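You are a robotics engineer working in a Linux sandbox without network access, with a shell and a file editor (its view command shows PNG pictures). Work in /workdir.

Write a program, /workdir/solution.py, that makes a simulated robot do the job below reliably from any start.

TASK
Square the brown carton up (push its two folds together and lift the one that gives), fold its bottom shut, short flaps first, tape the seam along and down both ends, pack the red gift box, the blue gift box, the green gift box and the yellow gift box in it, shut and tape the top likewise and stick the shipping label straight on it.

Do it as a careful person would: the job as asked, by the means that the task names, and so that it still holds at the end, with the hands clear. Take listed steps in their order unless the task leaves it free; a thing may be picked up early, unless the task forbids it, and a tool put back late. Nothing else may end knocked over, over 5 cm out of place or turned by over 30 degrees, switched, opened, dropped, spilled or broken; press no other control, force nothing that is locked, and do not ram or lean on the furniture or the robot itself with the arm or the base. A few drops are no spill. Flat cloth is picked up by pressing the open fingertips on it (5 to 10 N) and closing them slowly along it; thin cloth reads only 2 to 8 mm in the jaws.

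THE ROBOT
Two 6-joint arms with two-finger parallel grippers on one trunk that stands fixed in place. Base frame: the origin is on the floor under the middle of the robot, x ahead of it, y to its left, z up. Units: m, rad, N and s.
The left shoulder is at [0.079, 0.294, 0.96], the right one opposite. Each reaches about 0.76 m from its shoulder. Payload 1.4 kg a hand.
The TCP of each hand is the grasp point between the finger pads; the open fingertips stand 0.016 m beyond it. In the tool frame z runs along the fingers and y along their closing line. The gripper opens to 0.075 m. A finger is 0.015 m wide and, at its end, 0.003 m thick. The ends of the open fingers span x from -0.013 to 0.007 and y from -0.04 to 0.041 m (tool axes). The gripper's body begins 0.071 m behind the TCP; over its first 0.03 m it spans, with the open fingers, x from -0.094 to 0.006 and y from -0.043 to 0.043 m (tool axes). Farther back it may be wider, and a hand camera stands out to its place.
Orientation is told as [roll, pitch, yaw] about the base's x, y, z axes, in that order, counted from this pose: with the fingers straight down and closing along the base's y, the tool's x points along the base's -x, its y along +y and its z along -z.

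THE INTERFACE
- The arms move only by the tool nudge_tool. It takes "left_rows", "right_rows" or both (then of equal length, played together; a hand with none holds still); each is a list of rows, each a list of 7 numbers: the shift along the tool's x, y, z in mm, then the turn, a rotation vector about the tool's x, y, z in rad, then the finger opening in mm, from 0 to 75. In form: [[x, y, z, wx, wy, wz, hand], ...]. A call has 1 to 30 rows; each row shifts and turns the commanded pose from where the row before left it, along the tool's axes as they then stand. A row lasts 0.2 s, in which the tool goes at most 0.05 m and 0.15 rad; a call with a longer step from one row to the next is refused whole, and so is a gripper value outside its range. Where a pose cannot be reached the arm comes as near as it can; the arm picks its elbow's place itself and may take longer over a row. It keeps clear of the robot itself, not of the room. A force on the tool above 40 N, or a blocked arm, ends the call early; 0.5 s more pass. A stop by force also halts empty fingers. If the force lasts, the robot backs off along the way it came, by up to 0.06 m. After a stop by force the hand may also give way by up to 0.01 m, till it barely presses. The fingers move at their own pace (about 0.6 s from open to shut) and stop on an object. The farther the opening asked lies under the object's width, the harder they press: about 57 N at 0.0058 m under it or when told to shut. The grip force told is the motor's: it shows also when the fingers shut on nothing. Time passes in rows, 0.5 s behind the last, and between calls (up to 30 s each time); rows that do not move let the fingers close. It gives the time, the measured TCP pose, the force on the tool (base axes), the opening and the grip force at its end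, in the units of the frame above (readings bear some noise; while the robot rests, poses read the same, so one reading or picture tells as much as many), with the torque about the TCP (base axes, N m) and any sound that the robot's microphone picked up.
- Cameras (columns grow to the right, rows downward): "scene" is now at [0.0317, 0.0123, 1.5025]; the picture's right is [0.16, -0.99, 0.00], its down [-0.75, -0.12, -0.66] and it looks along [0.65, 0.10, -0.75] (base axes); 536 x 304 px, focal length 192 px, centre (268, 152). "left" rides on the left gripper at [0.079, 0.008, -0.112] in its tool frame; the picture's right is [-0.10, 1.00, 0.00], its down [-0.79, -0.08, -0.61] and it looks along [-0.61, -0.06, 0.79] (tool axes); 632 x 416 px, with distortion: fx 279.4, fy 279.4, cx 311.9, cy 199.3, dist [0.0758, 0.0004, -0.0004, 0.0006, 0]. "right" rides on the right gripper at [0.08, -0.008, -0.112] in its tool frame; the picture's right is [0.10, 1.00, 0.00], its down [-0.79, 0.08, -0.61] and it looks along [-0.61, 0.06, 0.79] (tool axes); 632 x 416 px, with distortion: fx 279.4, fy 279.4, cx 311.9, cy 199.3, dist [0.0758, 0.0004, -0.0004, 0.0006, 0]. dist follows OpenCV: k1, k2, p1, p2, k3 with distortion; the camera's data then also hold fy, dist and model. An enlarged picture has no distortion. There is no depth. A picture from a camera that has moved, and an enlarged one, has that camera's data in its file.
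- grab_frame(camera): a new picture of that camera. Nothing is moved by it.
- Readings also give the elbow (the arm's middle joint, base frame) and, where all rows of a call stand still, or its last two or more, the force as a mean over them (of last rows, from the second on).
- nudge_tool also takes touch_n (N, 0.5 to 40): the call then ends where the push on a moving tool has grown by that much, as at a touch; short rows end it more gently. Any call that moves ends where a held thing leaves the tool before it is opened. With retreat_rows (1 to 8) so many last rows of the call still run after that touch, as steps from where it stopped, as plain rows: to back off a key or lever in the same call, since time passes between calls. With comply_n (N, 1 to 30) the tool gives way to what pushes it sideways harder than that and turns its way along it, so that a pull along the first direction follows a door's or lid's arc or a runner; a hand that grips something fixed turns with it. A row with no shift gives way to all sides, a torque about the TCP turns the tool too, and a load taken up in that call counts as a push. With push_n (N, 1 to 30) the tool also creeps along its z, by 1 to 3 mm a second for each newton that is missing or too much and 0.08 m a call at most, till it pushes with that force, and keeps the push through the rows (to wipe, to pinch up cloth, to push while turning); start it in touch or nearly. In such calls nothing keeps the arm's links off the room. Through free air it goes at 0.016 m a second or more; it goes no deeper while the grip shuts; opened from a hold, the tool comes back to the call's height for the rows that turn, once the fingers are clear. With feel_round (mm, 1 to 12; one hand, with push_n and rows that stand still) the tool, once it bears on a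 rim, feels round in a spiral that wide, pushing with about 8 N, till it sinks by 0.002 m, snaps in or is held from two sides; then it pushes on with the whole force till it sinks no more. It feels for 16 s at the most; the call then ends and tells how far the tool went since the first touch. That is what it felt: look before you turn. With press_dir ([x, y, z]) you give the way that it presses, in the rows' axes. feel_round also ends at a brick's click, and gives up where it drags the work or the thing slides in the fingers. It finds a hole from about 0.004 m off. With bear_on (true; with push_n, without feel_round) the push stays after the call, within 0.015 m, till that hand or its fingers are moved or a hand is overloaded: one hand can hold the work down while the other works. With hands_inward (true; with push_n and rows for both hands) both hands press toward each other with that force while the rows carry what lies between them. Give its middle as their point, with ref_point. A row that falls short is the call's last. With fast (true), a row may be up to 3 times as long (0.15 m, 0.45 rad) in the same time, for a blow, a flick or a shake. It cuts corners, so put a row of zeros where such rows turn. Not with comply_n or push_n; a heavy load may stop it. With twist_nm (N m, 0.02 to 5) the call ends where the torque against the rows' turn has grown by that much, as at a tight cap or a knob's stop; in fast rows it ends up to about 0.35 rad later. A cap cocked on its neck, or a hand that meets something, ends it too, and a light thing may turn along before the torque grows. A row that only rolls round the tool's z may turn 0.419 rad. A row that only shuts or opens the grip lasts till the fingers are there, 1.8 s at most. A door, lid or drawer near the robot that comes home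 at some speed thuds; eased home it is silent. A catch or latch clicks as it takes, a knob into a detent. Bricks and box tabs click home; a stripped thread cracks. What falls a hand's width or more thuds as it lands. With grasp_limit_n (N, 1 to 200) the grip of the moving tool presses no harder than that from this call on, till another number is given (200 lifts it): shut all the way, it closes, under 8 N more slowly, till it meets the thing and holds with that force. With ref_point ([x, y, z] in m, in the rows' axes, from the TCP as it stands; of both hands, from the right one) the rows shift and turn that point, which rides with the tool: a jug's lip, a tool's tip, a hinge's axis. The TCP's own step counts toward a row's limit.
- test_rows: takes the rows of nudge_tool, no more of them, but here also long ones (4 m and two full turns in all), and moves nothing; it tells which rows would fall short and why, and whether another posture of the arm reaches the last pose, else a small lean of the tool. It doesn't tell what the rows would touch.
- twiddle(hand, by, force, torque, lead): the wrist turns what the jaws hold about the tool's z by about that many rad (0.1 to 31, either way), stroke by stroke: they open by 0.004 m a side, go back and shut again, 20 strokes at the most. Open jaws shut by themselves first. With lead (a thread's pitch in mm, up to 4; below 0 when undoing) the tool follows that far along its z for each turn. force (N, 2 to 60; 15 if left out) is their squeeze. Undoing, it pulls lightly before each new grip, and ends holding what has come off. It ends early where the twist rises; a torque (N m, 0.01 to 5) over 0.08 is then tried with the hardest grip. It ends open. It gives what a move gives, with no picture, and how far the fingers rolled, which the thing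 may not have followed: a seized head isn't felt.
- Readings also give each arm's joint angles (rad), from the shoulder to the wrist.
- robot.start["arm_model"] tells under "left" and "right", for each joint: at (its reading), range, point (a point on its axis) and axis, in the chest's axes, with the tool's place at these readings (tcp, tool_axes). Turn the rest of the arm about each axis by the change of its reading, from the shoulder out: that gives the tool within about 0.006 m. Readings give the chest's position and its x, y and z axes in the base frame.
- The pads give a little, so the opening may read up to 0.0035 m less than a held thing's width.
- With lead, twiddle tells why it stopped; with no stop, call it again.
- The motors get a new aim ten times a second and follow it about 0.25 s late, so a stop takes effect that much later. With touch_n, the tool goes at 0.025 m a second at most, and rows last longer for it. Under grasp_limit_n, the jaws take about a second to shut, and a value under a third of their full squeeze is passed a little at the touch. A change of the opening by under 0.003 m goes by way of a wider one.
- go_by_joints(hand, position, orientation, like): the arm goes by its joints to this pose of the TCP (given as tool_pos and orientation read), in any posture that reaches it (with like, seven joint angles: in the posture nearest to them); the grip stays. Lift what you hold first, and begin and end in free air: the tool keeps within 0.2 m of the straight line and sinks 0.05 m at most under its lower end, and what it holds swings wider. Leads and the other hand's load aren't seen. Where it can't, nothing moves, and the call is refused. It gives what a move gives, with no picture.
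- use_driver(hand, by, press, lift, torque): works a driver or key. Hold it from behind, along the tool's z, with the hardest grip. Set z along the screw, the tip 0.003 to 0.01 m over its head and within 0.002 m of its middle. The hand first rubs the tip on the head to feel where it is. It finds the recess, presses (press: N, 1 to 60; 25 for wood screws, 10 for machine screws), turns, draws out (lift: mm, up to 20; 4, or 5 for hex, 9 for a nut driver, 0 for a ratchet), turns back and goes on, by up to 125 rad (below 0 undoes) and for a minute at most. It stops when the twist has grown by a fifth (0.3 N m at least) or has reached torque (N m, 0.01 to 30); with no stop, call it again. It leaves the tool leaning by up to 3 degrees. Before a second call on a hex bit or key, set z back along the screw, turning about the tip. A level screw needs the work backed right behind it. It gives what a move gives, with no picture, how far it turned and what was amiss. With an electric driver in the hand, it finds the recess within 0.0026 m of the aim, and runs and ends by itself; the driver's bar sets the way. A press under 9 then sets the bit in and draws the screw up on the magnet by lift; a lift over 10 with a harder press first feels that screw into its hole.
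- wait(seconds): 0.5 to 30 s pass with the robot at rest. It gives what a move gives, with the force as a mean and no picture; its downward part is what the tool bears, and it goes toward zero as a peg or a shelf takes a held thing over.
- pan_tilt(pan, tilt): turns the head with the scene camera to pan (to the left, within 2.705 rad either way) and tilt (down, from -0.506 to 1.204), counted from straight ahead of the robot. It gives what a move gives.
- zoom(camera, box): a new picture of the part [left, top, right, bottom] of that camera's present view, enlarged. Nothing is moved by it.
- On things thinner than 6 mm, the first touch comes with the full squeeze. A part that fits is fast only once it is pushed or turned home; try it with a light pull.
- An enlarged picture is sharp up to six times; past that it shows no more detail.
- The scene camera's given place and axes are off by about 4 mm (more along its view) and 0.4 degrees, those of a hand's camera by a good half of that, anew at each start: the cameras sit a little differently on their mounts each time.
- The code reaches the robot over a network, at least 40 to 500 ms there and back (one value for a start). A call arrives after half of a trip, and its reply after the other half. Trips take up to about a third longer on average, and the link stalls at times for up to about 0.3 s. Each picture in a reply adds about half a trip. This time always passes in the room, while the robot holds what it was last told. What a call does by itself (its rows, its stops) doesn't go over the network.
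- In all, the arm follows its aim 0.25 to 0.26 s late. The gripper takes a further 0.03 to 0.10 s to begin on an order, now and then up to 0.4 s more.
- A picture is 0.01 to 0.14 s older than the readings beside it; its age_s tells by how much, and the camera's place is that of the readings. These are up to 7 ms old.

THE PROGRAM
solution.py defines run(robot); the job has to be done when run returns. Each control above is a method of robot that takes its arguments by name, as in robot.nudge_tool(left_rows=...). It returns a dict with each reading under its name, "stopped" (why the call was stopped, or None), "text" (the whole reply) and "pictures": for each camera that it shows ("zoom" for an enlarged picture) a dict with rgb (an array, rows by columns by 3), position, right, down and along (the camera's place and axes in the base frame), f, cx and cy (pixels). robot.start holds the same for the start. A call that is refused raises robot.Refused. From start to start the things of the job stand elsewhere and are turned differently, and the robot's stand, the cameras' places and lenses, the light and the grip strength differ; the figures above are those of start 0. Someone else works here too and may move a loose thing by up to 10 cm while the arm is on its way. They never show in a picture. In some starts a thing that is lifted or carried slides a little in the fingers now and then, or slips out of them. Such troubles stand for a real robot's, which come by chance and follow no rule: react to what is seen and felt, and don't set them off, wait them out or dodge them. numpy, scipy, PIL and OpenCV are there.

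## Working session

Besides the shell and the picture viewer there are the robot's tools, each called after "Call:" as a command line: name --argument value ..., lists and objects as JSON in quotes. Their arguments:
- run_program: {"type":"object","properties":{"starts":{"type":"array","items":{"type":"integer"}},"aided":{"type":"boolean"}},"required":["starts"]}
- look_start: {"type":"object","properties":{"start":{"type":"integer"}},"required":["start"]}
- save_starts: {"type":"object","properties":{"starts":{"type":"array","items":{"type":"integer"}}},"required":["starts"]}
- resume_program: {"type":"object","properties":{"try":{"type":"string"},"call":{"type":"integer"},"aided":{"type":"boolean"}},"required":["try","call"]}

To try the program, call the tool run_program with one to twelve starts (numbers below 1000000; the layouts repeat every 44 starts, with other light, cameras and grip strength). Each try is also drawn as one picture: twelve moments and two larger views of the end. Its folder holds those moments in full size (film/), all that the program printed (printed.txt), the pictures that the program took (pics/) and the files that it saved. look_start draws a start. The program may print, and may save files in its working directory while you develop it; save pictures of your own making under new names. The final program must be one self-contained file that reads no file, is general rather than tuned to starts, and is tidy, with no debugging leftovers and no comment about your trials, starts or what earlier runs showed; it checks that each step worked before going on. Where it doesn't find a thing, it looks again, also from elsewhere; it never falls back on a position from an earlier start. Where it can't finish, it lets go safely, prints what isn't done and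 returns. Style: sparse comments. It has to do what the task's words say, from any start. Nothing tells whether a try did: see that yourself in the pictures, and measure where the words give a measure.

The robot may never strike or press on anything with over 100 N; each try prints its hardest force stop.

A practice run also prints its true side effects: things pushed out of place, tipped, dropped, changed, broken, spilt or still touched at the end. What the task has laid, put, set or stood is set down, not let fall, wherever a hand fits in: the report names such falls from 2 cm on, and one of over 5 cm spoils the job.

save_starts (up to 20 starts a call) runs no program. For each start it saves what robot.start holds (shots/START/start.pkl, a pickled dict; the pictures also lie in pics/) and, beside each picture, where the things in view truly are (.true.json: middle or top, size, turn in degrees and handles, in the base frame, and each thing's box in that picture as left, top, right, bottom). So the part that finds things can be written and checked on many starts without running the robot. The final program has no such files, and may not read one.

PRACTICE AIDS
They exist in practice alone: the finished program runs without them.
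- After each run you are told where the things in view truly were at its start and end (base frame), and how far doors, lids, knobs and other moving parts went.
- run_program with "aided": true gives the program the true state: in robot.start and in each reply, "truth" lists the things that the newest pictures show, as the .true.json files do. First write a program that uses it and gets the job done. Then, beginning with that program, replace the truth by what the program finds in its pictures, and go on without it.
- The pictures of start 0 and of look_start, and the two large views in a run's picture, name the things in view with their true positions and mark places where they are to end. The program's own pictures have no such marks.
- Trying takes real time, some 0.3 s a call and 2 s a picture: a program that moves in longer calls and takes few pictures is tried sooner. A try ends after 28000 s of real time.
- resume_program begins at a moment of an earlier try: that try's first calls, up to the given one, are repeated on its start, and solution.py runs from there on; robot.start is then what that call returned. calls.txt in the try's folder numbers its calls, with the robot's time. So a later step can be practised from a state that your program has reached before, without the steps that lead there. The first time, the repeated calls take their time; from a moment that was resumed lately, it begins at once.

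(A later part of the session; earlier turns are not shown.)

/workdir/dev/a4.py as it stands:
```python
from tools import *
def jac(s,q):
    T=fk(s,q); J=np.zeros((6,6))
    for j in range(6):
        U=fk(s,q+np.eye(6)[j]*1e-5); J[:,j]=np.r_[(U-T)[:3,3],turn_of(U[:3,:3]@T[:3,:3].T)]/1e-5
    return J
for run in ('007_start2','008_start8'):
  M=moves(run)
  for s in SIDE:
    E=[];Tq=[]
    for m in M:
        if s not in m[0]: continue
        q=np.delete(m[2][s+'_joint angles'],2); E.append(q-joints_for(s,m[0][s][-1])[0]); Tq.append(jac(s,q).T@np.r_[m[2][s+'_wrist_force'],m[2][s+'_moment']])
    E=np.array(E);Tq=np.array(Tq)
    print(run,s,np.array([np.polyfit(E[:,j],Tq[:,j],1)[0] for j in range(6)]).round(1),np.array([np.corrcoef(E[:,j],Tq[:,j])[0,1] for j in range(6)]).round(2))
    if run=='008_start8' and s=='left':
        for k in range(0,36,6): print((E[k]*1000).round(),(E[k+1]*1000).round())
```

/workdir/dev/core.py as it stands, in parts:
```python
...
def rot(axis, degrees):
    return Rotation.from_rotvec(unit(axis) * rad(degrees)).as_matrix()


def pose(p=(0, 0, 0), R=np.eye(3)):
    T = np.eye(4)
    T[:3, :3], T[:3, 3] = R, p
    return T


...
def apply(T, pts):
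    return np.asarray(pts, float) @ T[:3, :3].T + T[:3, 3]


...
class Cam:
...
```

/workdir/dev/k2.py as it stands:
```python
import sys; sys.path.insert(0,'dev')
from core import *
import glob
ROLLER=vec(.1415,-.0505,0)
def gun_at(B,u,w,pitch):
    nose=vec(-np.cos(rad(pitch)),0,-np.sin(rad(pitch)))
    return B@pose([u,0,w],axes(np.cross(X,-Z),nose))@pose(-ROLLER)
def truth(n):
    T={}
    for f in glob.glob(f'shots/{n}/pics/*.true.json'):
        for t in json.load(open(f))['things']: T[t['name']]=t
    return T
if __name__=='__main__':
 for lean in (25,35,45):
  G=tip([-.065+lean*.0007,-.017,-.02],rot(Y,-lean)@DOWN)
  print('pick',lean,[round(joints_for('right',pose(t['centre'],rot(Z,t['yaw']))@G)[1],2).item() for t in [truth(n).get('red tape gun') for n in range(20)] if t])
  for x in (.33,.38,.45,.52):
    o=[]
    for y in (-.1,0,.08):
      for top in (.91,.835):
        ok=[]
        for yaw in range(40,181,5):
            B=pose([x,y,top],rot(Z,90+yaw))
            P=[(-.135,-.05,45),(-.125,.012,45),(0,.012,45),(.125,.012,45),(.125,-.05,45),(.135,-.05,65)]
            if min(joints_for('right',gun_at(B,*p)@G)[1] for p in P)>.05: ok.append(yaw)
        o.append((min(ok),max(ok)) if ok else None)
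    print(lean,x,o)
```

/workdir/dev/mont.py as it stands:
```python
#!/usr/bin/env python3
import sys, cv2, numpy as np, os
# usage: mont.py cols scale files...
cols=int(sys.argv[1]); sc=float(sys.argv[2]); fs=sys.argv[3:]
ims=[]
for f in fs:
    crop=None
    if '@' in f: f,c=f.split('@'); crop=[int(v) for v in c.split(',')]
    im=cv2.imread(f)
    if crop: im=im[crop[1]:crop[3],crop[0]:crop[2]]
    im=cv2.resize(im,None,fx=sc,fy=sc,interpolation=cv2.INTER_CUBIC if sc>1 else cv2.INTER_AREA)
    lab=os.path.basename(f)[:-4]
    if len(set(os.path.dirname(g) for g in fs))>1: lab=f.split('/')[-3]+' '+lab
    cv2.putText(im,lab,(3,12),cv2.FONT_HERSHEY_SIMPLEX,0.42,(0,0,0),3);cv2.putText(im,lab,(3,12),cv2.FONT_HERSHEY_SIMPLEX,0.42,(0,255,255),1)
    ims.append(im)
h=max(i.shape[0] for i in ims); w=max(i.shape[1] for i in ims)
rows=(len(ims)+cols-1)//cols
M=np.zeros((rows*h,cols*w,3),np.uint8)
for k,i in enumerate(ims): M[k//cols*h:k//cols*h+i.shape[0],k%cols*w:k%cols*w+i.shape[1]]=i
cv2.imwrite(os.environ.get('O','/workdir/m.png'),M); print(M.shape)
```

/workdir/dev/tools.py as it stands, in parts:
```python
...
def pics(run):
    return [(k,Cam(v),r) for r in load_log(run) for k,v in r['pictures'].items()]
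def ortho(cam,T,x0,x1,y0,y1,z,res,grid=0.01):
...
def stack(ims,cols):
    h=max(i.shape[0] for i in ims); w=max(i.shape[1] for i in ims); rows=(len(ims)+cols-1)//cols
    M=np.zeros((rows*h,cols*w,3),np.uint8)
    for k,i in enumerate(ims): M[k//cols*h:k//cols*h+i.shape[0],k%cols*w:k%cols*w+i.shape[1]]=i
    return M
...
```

View /workdir/m.png

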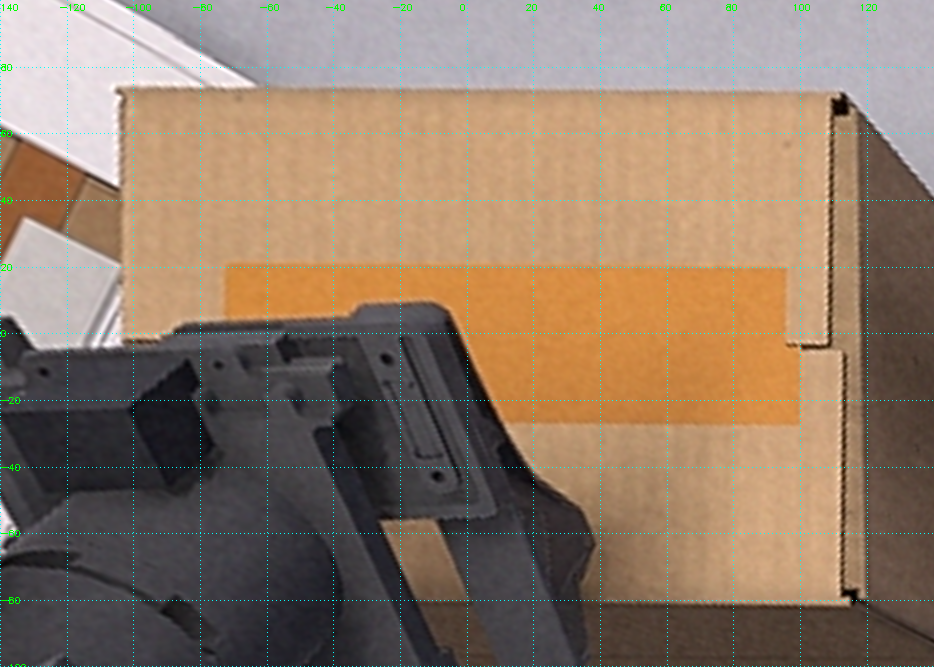

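```bash
cd /workdir && cat dev/a1.py dev/a2.py | cut -c1-220; wc -l dev/a3.py dev/a4.py; cat dev/e3.py | tail -25
```

```text
from tools import *
from scipy.optimize import least_squares
from scipy.ndimage import map_coordinates
def brown(rgb):
    f=cv2.GaussianBlur(rgb.astype(np.float32),(0,0),0.7)
    return (f[...,0]-f[...,2]), f.mean(-1)
E=[([-.182,-.1175,.006],[-.038,-.1175,.012]),([-.032,-.121,.012],[.182,-.121,.012]),([.182,-.121,.012],[.182,-.05,.012]),([.182,.05,.012],[.182,.121,.012]),([.182,.121,.012],[-.032,.121,.012]),([-.038,.1175,.012],[-.182,
def fit(c,T):
    B,L=brown(c.rgb); T0=c.T.copy(); x=np.zeros(6)
    pts=np.concatenate([np.linspace(a,b,22)[1:-1] for a,b in E]); tan=np.concatenate([[unit(np.subtract(b,a))]*20 for a,b in E])
    pts,p2=apply(T,pts),apply(T,pts+tan*0.001)
    def set(x): c.T=pose(T0[:3,3]+x[:3],Rotation.from_rotvec(x[3:]).as_matrix()@T0[:3,:3])
    for rng in (40,20,8,4):
        set(x); u=c.project(pts); t=c.project(p2)-u; t/=np.linalg.norm(t,axis=1,keepdims=True); n=np.stack([-t[:,1],t[:,0]],1)
        s=np.arange(-rng-3,rng+3.1,.25); S=u[:,None]+n[:,None]*s[:,None]-0.5
        b=map_coordinates(B,[S[...,1],S[...,0]],order=1,cval=np.nan); l=map_coordinates(L,[S[...,1],S[...,0]],order=1,cval=np.nan)
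        g=b[:,8:-16]-b[:,16:-8]; ok=(l[:,24:]>95)&(b[:,24:]<20)&(b[:,:-24]>30)
        g=np.where(ok,g,0); k=np.nanargmax(np.nan_to_num(g),1); good=g[np.arange(len(g)),k]>12
        tgt=u+n*s[k+12][:,None]
        def res(x):
            set(x); return np.r_[((c.project(pts[good])-tgt[good])*n[good]).sum(1),x[:3]/0.02,x[3:]/0.1]
        r=least_squares(res,x,loss='soft_l1',f_scale=0.5); x=r.x
    set(x); D=c.T@inv(T0); cov=np.linalg.inv(r.jac.T@r.jac)
    return D,good.sum(),np.median(abs(r.fun)),np.sqrt(np.diag(cov))[:3].max()
if __name__=='__main__':
  P=pics('006_start2'); T=pose([0.36,0.01,0.74],rot(Z,-90)); data={'left':[],'right':[]}
  import re
  L=[l for l in open('/workdir/runs/006_start2/printed.txt')]
  for k,c,r in P[2:]:
    H=c.T@inv(cam_mount(k)); D,n,m,sd=fit(c,T); H2=D@H
    q=joints_for(k,H)[0]; q2=joints_for(k,H2)[0]
    print(k[0],n,f'{m:.2f} {sd*1000:.1f}',np.round(deg(q)),'dp',np.round((H2-H)[:3,3]*1000,1),'dr',np.round(deg(turn_of(D[:3,:3])),1),'dq',np.round(deg(q2-q),1))
from a1 import *
pts0=np.concatenate([np.linspace(a,b,22)[1:-1] for a,b in E]); tan=np.concatenate([[unit(np.subtract(b,a))]*20 for a,b in E])
P=pics('006_start2'); T=pose([0.36,0.01,0.74],rot(Z,-90))
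pts,p2=apply(T,pts0),apply(T,pts0+tan*0.001)
def match(c,rng):
        B,L=brown(c.rgb)
        u=c.project(pts); t=c.project(p2)-u; t/=np.linalg.norm(t,axis=1,keepdims=True); n=np.stack([-t[:,1],t[:,0]],1)
        s=np.arange(-rng-3,rng+3.1,.25); S=u[:,None]+n[:,None]*s[:,None]-0.5
        b=map_coordinates(B,[S[...,1],S[...,0]],order=1,cval=np.nan); l=map_coordinates(L,[S[...,1],S[...,0]],order=1,cval=np.nan)
        g=b[:,8:-16]-b[:,16:-8]; ok=(l[:,24:]>95)&(b[:,24:]<20)&(b[:,:-24]>30)
        g=np.where(ok,g,0); k=np.nanargmax(np.nan_to_num(g),1); good=g[np.arange(len(g)),k]>12
        return pts[good],(u+n*s[k+12][:,None])[good],n[good]
for side in SIDE:
    C=[c for k,c,r in P if k==side]; H=[c.T@inv(cam_mount(side)) for c in C]; Q=[joints_for(side,h)[0] for h in H]
    def set(x):
        for c,q in zip(C,Q): c.T=fk(side,q+x[:6])@cam_mount(side)@pose(x[6:9],Rotation.from_rotvec(x[9:12]).as_matrix())
    x=np.zeros(12)
    for rng in (40,20,10,6):
        set(x); M=[match(c,rng) for c in C]
        def parts(x):
            set(x); return [((c.project(p)-t)*n).sum(1) for c,(p,t,n) in zip(C,M)]
        r=least_squares(lambda x:np.r_[np.concatenate(parts(x))*0.3,x[:6]/0.05,x[6:9]/0.002,x[9:]/0.004],x,loss='soft_l1',f_scale=0.5); x=r.x
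    print(side,deg(x[:6]),x[6:9]*1000,deg(x[9:]),[round(float(np.median(abs(p))),2) for p in parts(x)], deg(np.sqrt(np.diag(np.linalg.inv(r.jac.T@r.jac))))[:6])
    for q in Q: print(np.round((fk(side,q+x[:6])-fk(side,q))[:3,3]*1000,1),end=' ')
    print()
  28 dev/a3.py
  17 dev/a4.py
  45 total
def run(robot):
    b = Body(robot)
    park={s:pose([0.28,0.42*SIDE[s],0.98],DOWN) for s in SIDE}
    robot.pan_tilt(pan=0, tilt=1.0)
    b.scene = b.look('scene')
    b.move(left=pose([0.5,0.1,1.2],rot(Z,-30)@rot(Y,-115)@DOWN),right=pose([0.5,-0.1,1.2],rot(Z,30)@rot(Y,-115)@DOWN@rot(Z,-90)))
    b.zoom_at(vec(0.42,0.15,1.17),3); b.zoom_at(vec(0.42,-0.15,1.17),3)
    b.move(**b.aim,jaw=0,rest=3)
    b.zoom_at(vec(0.42,0.15,1.17),3); b.zoom_at(vec(0.42,-0.15,1.17),3); b.look('left')
    RL=rot(X,-25)@DOWN; RR=rot(X,25)@DOWN
    b.move(left=tip([0.36,0.205,0.85],RL),right=tip([0.36,-0.215,0.85],RR))
    L,R=tip([0.36,0.205,0.77],RL),tip([0.36,-0.215,0.77],RR)
    b.move(left=L,right=R); b.settle(left=L,right=R)
    b.zoom_at(vec(0.36,0,0.75),3); b.tell()
    for i in range(7):
        b.move(left=shifted(b.aim['left'],-0.01*Z),right=shifted(b.aim['right'],-0.01*Z),speed=0.03,rest=2)
    for i in range(3):
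        b.move(left=shifted(b.aim['left'],0.01*Z),right=shifted(b.aim['right'],0.01*Z),speed=0.03,rest=2)
    b.zoom_at(vec(0.36,0,0.75),3); b.tell()
    for i in range(5):
        b.move(left=shifted(b.aim['left'],-0.01*Y),right=shifted(b.aim['right'],0.01*Y),speed=0.03,rest=2); b.tell()
    b.zoom_at(vec(0.36,0,0.75),3); b.tell()
    for i in range(5):
        b.move(right=shifted(b.aim['right'],0.01*Z),speed=0.03,rest=2); b.tell()
    b.zoom_at(vec(0.36,0,0.75),3); b.tell()
```

```bash
cd /workdir && python3 - <<'E'
import sys; sys.path.insert(0,'dev')
from tools import *
from k2 import truth
ims=[]
res=.004
for n in range(20):
    s=pickle.load(open(f'shots/{n}/start.pkl','rb')); c=Cam(s['pictures']['scene'])
    im=ortho(c,pose(R=rot(Z,-90)),-.7,.7,.1,.95,.74,res,0)
    P=lambda x,y:(int((.7-y)/res),int((.95-x)/res))
    for nm,t in truth(n).items():
        if any(k in nm for k in('gift','gun','feeder','leaflet')):
            T=pose(t['centre'],rot(Z,t['yaw'])); a,b=t['size'][:2]
            if 'leaflet' in nm: b=.01
            q=apply(T,[[a/2,b/2,0],[-a/2,b/2,0],[-a/2,-b/2,0],[a/2,-b/2,0]])
            cv2.polylines(im,[np.array([P(*p[:2]) for p in q])],True,(0,255,255),1)
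    cv2.rectangle(im,P(.37+.121,.155),P(.37-.121,-.215),(0,255,0),1)
    cv2.putText(im,str(n),(3,14),0,.5,(0,0,255),2); ims.append(im)
cv2.imwrite('m.png',stack(ims,5))
E
```

```text
(no output)
```

View /workdir/m.png

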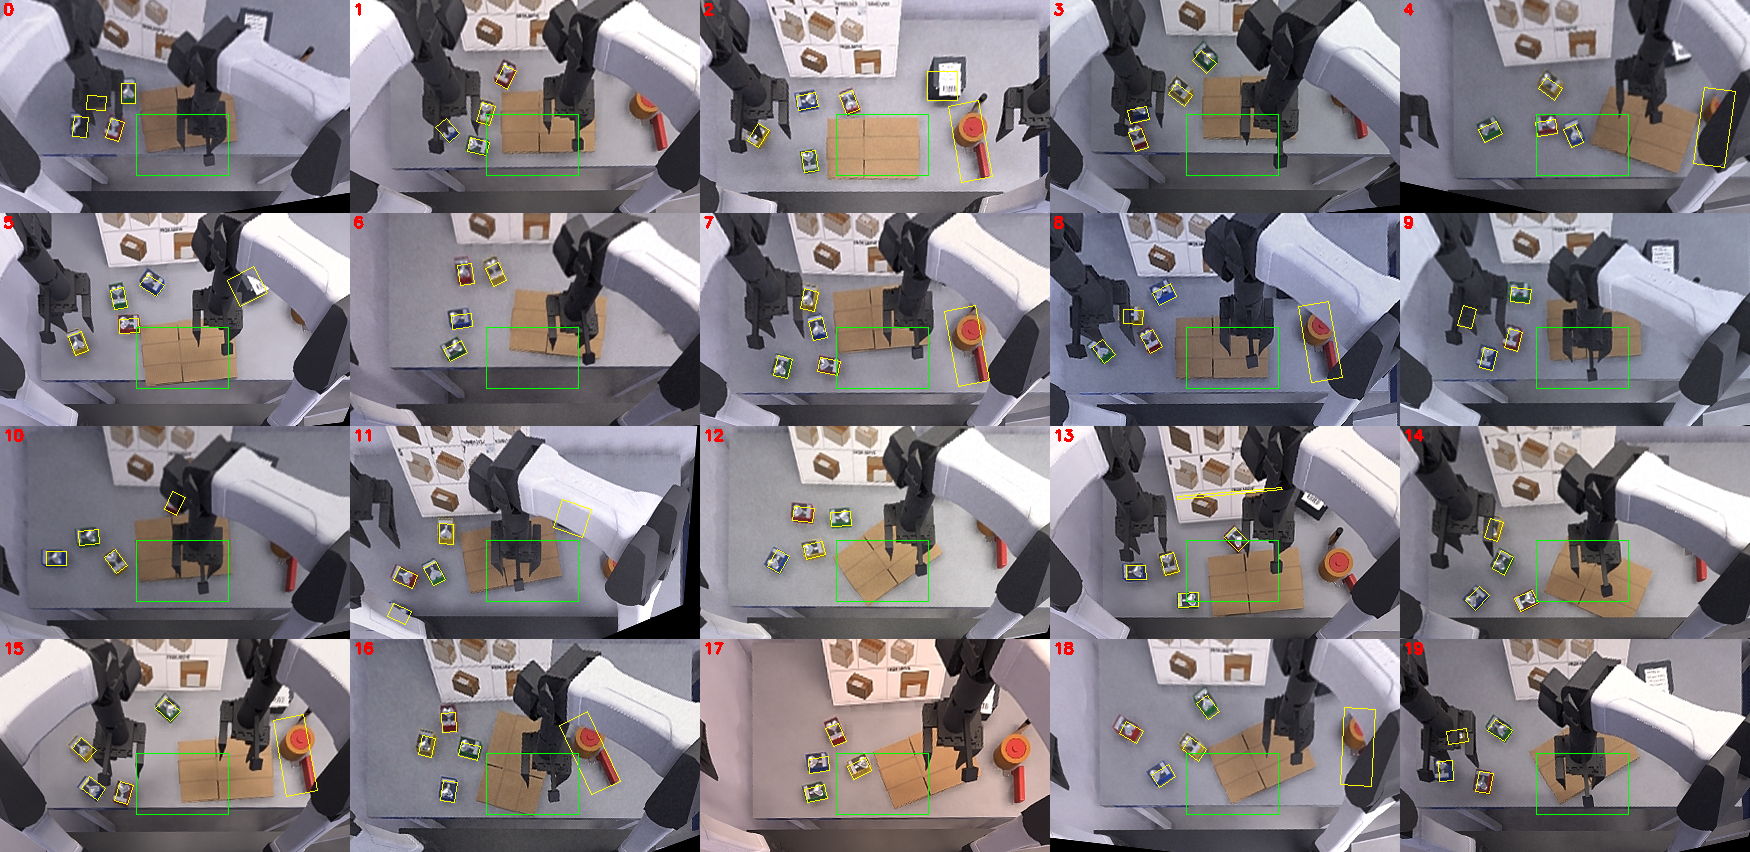

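```bash
cd /workdir/dev && time python3 a1.py && time python3 a2.py; cat a3.py | cut -c1-200 | head -30; sed -n 7p a1.py
```

```text
l 123 0.25 2.2 [33. 34. 69. 86. 84. 32.] dp [ 6.7  8.6 -1.8] dr [ 0.8 -0.7 -1.5] dq [-0.9  0.4 -0.4  0.   1.4 -2.2]
l 121 0.26 2.3 [33. 35. 69. 86. 84. 31.] dp [ 6.8  8.4 -1.9] dr [ 0.8 -0.7 -1.3] dq [-0.9  0.4 -0.4 -0.   1.4 -2. ]
l 119 0.25 2.5 [34. 35. 69. 87. 84. 27.] dp [ 6.   8.3 -1.4] dr [ 0.7 -0.9 -1.2] dq [-0.8 -0.   0.1 -0.3  1.4 -1.8]
l 116 0.25 1.7 [42. 35. 68. 85. 91. -4.] dp [ 7.9  8.3 -0.7] dr [ 0.5 -0.6 -1.3] dq [-1.1 -0.   0.2 -0.3  1.1 -2.3]
l 66 0.24 4.5 [ 26.   8. 109.  55.  78. 117.] dp [-5.9  7.8 -4.2] dr [ 1.  -1.5 -0.8] dq [-0.2 -2.2  3.2 -1.7  1.4 -1.2]
l 102 0.22 3.6 [ 27. -14. 135.  29.  77.  79.] dp [ 6.5  4.9 -6.1] dr [2.1 0.4 0.6] dq [-0.6  1.9 -1.1  0.7  1.4 -0.9]
l 80 0.23 5.5 [ 19. -42. 164.   5.  66.  76.] dp [15.1 -4.6 13.6] dr [2.1 4.9 1.4] dq [ 0.8  6.3 -8.6  7.1  2.   1.3]
l 92 0.14 4.9 [ 54.  -6. 126.  46. 109.  59.] dp [0.3 3.7 3.2] dr [ 1.6 -1.1 -0. ] dq [ 0.7 -0.2 -0.5  1.5  2.   0.2]
l 112 0.27 2.9 [ 49. -30. 146.  38. 105.  24.] dp [15.1  7.  -5.3] dr [ 0.6 -1.  -0.1] dq [-4.3  1.3  1.  -3.7 -1.  -4.6]
l 63 0.05 6.1 [24. 26. 90. 63. 92.  3.] dp [0.8 2.2 2.6] dr [ 1.8 -0.9 -0.6] dq [ 0.6 -0.2 -0.3  0.4  2.  -0. ]
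l 85 0.22 1.9 [ 35.  27.  96.  59.  91. 103.] dp [-2.7  7.8 -1.1] dr [ 1.4 -1.5 -1.2] dq [ 0.2 -1.6  2.4 -1.2  2.  -1. ]
r 116 0.55 3.0 [33. 36. 67. 87. 84. 32.] dp [  0.    6.8 -10.5] dr [ 3.5 -3.3  0.7] dq [ 0.5 -3.7  7.2 -8.2 -1.  -0.4]
r 118 0.51 2.8 [34. 36. 67. 87. 84. 31.] dp [-0.3  7.7 -9.9] dr [ 3.4 -3.2  0.4] dq [ 0.6 -3.6  6.9 -7.9 -1.   0.1]
r 117 0.51 2.8 [34. 36. 67. 87. 84. 28.] dp [  0.7   7.2 -10.5] dr [ 3.6 -3.   0.6] dq [ 0.4 -3.3  6.7 -7.8 -1.2 -0.3]
r 124 0.50 2.0 [42. 36. 66. 86. 91. -3.] dp [-3.7 14.6 -8.7] dr [ 2.6 -2.2  0.3] dq [ 1.7 -1.7  3.8 -5.4 -0.5  1.3]
r 61 0.22 4.7 [ 27.   8. 108.  55.  78. 117.] dp [0.  6.3 0.9] dr [ 2.  -3.3  1.1] dq [ 0.7 -2.   3.2 -4.9 -0.4 -0.3]
r 98 0.24 7.3 [ 28. -13. 134.  29.  77.  80.] dp [-0.7  7.1  4.2] dr [ 1.6 -3.7  1.1] dq [ 1.5 -2.1  2.3 -4.2  0.5  0.1]
r 58 0.21 14.2 [ 20. -40. 164.   2.  66.  77.] dp [-2.5  7.2 12.1] dr [ 0.7 -3.5  1.1] dq [ 2.6 -2.7  0.  -0.9  1.6  0.4]
r 100 0.13 1.8 [ 55.  -6. 126.  46. 109.  58.] dp [-5.7 15.  -0.1] dr [ 2.7 -1.4  1. ] dq [ 2.6 -0.6  1.  -2.9  0.1  1.8]
r 100 0.21 4.5 [ 49. -29. 147.  36. 104.  23.] dp [-4.3 15.7  2. ] dr [ 2.2 -2.4  1.3] dq [ 4.6 -0.8  0.8 -2.5  1.9  2.8]
r 65 0.19 5.6 [25. 27. 90. 62. 92.  3.] dp [ 0.4  9.8 -5.5] dr [ 1.8 -2.9  1.4] dq [ 1.2 -1.9  3.6 -5.1 -0.4 -0.1]
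r 74 0.20 2.1 [ 36.  27.  95.  59.  92. 103.] dp [-0.4  9.6 -2.2] dr [ 2.4 -2.7  1. ] dq [ 1.  -1.6  3.2 -5.1 -0.3  0. ]
left [ 0.1045 -1.6013  1.7346 -0.7766  1.5169 -0.803 ] [3.5511 2.578  6.0756] [ 0.2447 -0.037  -0.0614] [0.52, 0.52, 0.76, 1.0, 0.5, 1.05, 3.06, 0.73, 0.53, 1.3, 0.5] [0.1135 0.3779 0.3977 0.2324 0.1176 0.2929]
[-1.1  5.8  1.7] [-1.1  5.8  1.7] [-1.   5.8  1.8] [0.4 5.5 2.9] [-3.4  5.2 -1. ] [-2.5  5.4 -3.3] [-1.2  3.9 -5.9] [ 0.3  6.9 -0.5] [ 0.5  6.3 -2.9] [-2.   5.7  2.3] [-1.8  5.7  1.8] 
right [ 0.7872  2.6518 -1.9997 -1.8142 -0.7794  0.191 ] [ 0.661  -2.8194 -6.3747] [-1.264   0.4333  0.0886] [0.97, 0.75, 0.76, 0.76, 1.51, 1.26, 3.02, 0.77, 0.98, 3.0, 1.5] [0.121  0.3681 0.4152 0.2719 0.1484 0.4172]
[  7.6  13.8 -11.1] [  7.5  13.9 -11.1] [  7.4  13.9 -11.2] [  5.8  15.2 -11.8] [10.  13.1 -2.7] [ 8.9 12.1  3. ] [6.1 8.  9.3] [ 4.5 17.2 -1.3] [ 6.1 15.   4.1] [10.5 13.  -9.3] [ 7.  14.7 -7.8] 
from tools import *
from scipy.optimize import least_squares
ims=[]
for run in ('008_start2','008_start8'):
  M=moves(run)
  for s in SIDE:
    Qc=[np.array([joints_for(s,T)[0] for T in m[0][s]]) for m in M]
    Qr=np.array([np.delete(m[2][s+'_joint angles'],2) for m in M]); Qe=np.array([q[-1] for q in Qc])
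    def grav(q):
        a=q[...,1]; b=a+q[...,2]-.24; c=a+q[...,2]+q[...,3]
        g5=np.sin(c); g4=np.sin(b)*.75+.25*g5; g2=np.sin(a)+g4*.8
        return np.stack([0*a,g2,g4,g5,np.cos(c)*np.cos(q[...,4]),np.sin(c)*np.sin(q[...,5])],-1)
    G=[grav(q) for q in Qc]
    for j in range(6):
        def sim(x):
            q=Qc[0][0,j]; o=[]
            for c,g in zip(Qc,G):
                for v,gg in zip(c[:,j],g[:,j]):
                    m=v+x[1]+x[2]*gg; f=x[0]+x[3]*abs(gg); q=min(max(q,m-f),m+f)
                o.append(q)
            return np.array(o)
        r=least_squares(lambda x:np.r_[sim(x)-Qr[:,j],x*0.1],[0.01,0,0,0])
        print(run,s[0],j,'fric,bias,grav,loadfric',np.round(r.x*1000,1),'rms raw',round(np.std(Qr[:,j]-Qe[:,j])*1000,1),'res',round(np.std(r.fun)*1000,1))
        if s=='right':
            im=np.full((200,200,3),255,np.uint8); e=Qr[:,j]-Qe[:,j]; p=sim(r.x)-Qe[:,j]
            for k in range(len(e)): cv2.circle(im,(int(100+p[k]*2000),int(100-e[k]*2000)),2,(0,0,255) if np.ptp(Qc[k][:,j])==0 else (0,0,0),-1)
            ims.append(im)
cv2.imwrite('/workdir/m.png',stack(ims,6))
E=[([-.182,-.1175,.006],[-.038,-.1175,.012]),([-.032,-.121,.012],[.182,-.121,.012]),([.182,-.121,.012],[.182,-.05,.012]),([.182,.05,.012],[.182,.121,.012]),([.182,.121,.012],[-.032,.121,.012]),([-.038,.1175,.012],[-.182,.1175,.006]),([-.182,.1175,.006],[-.182,.05,.006]),([-.182,-.05,.006],[-.182,-.1175,.006])]
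real	0m1.351s
user	0m1.334s
sys	0m0.152s

real	0m2.236s
user	0m3.770s
sys	0m0.163s
```

```bash
cd /workdir && dev/mont.py 4 0.7 runs/006_start2/pics/{004_zoom,006_left,011_left,017_left,022_left,027_left,036_right,043_right}.png
```

```text
(582, 1768, 3)
```

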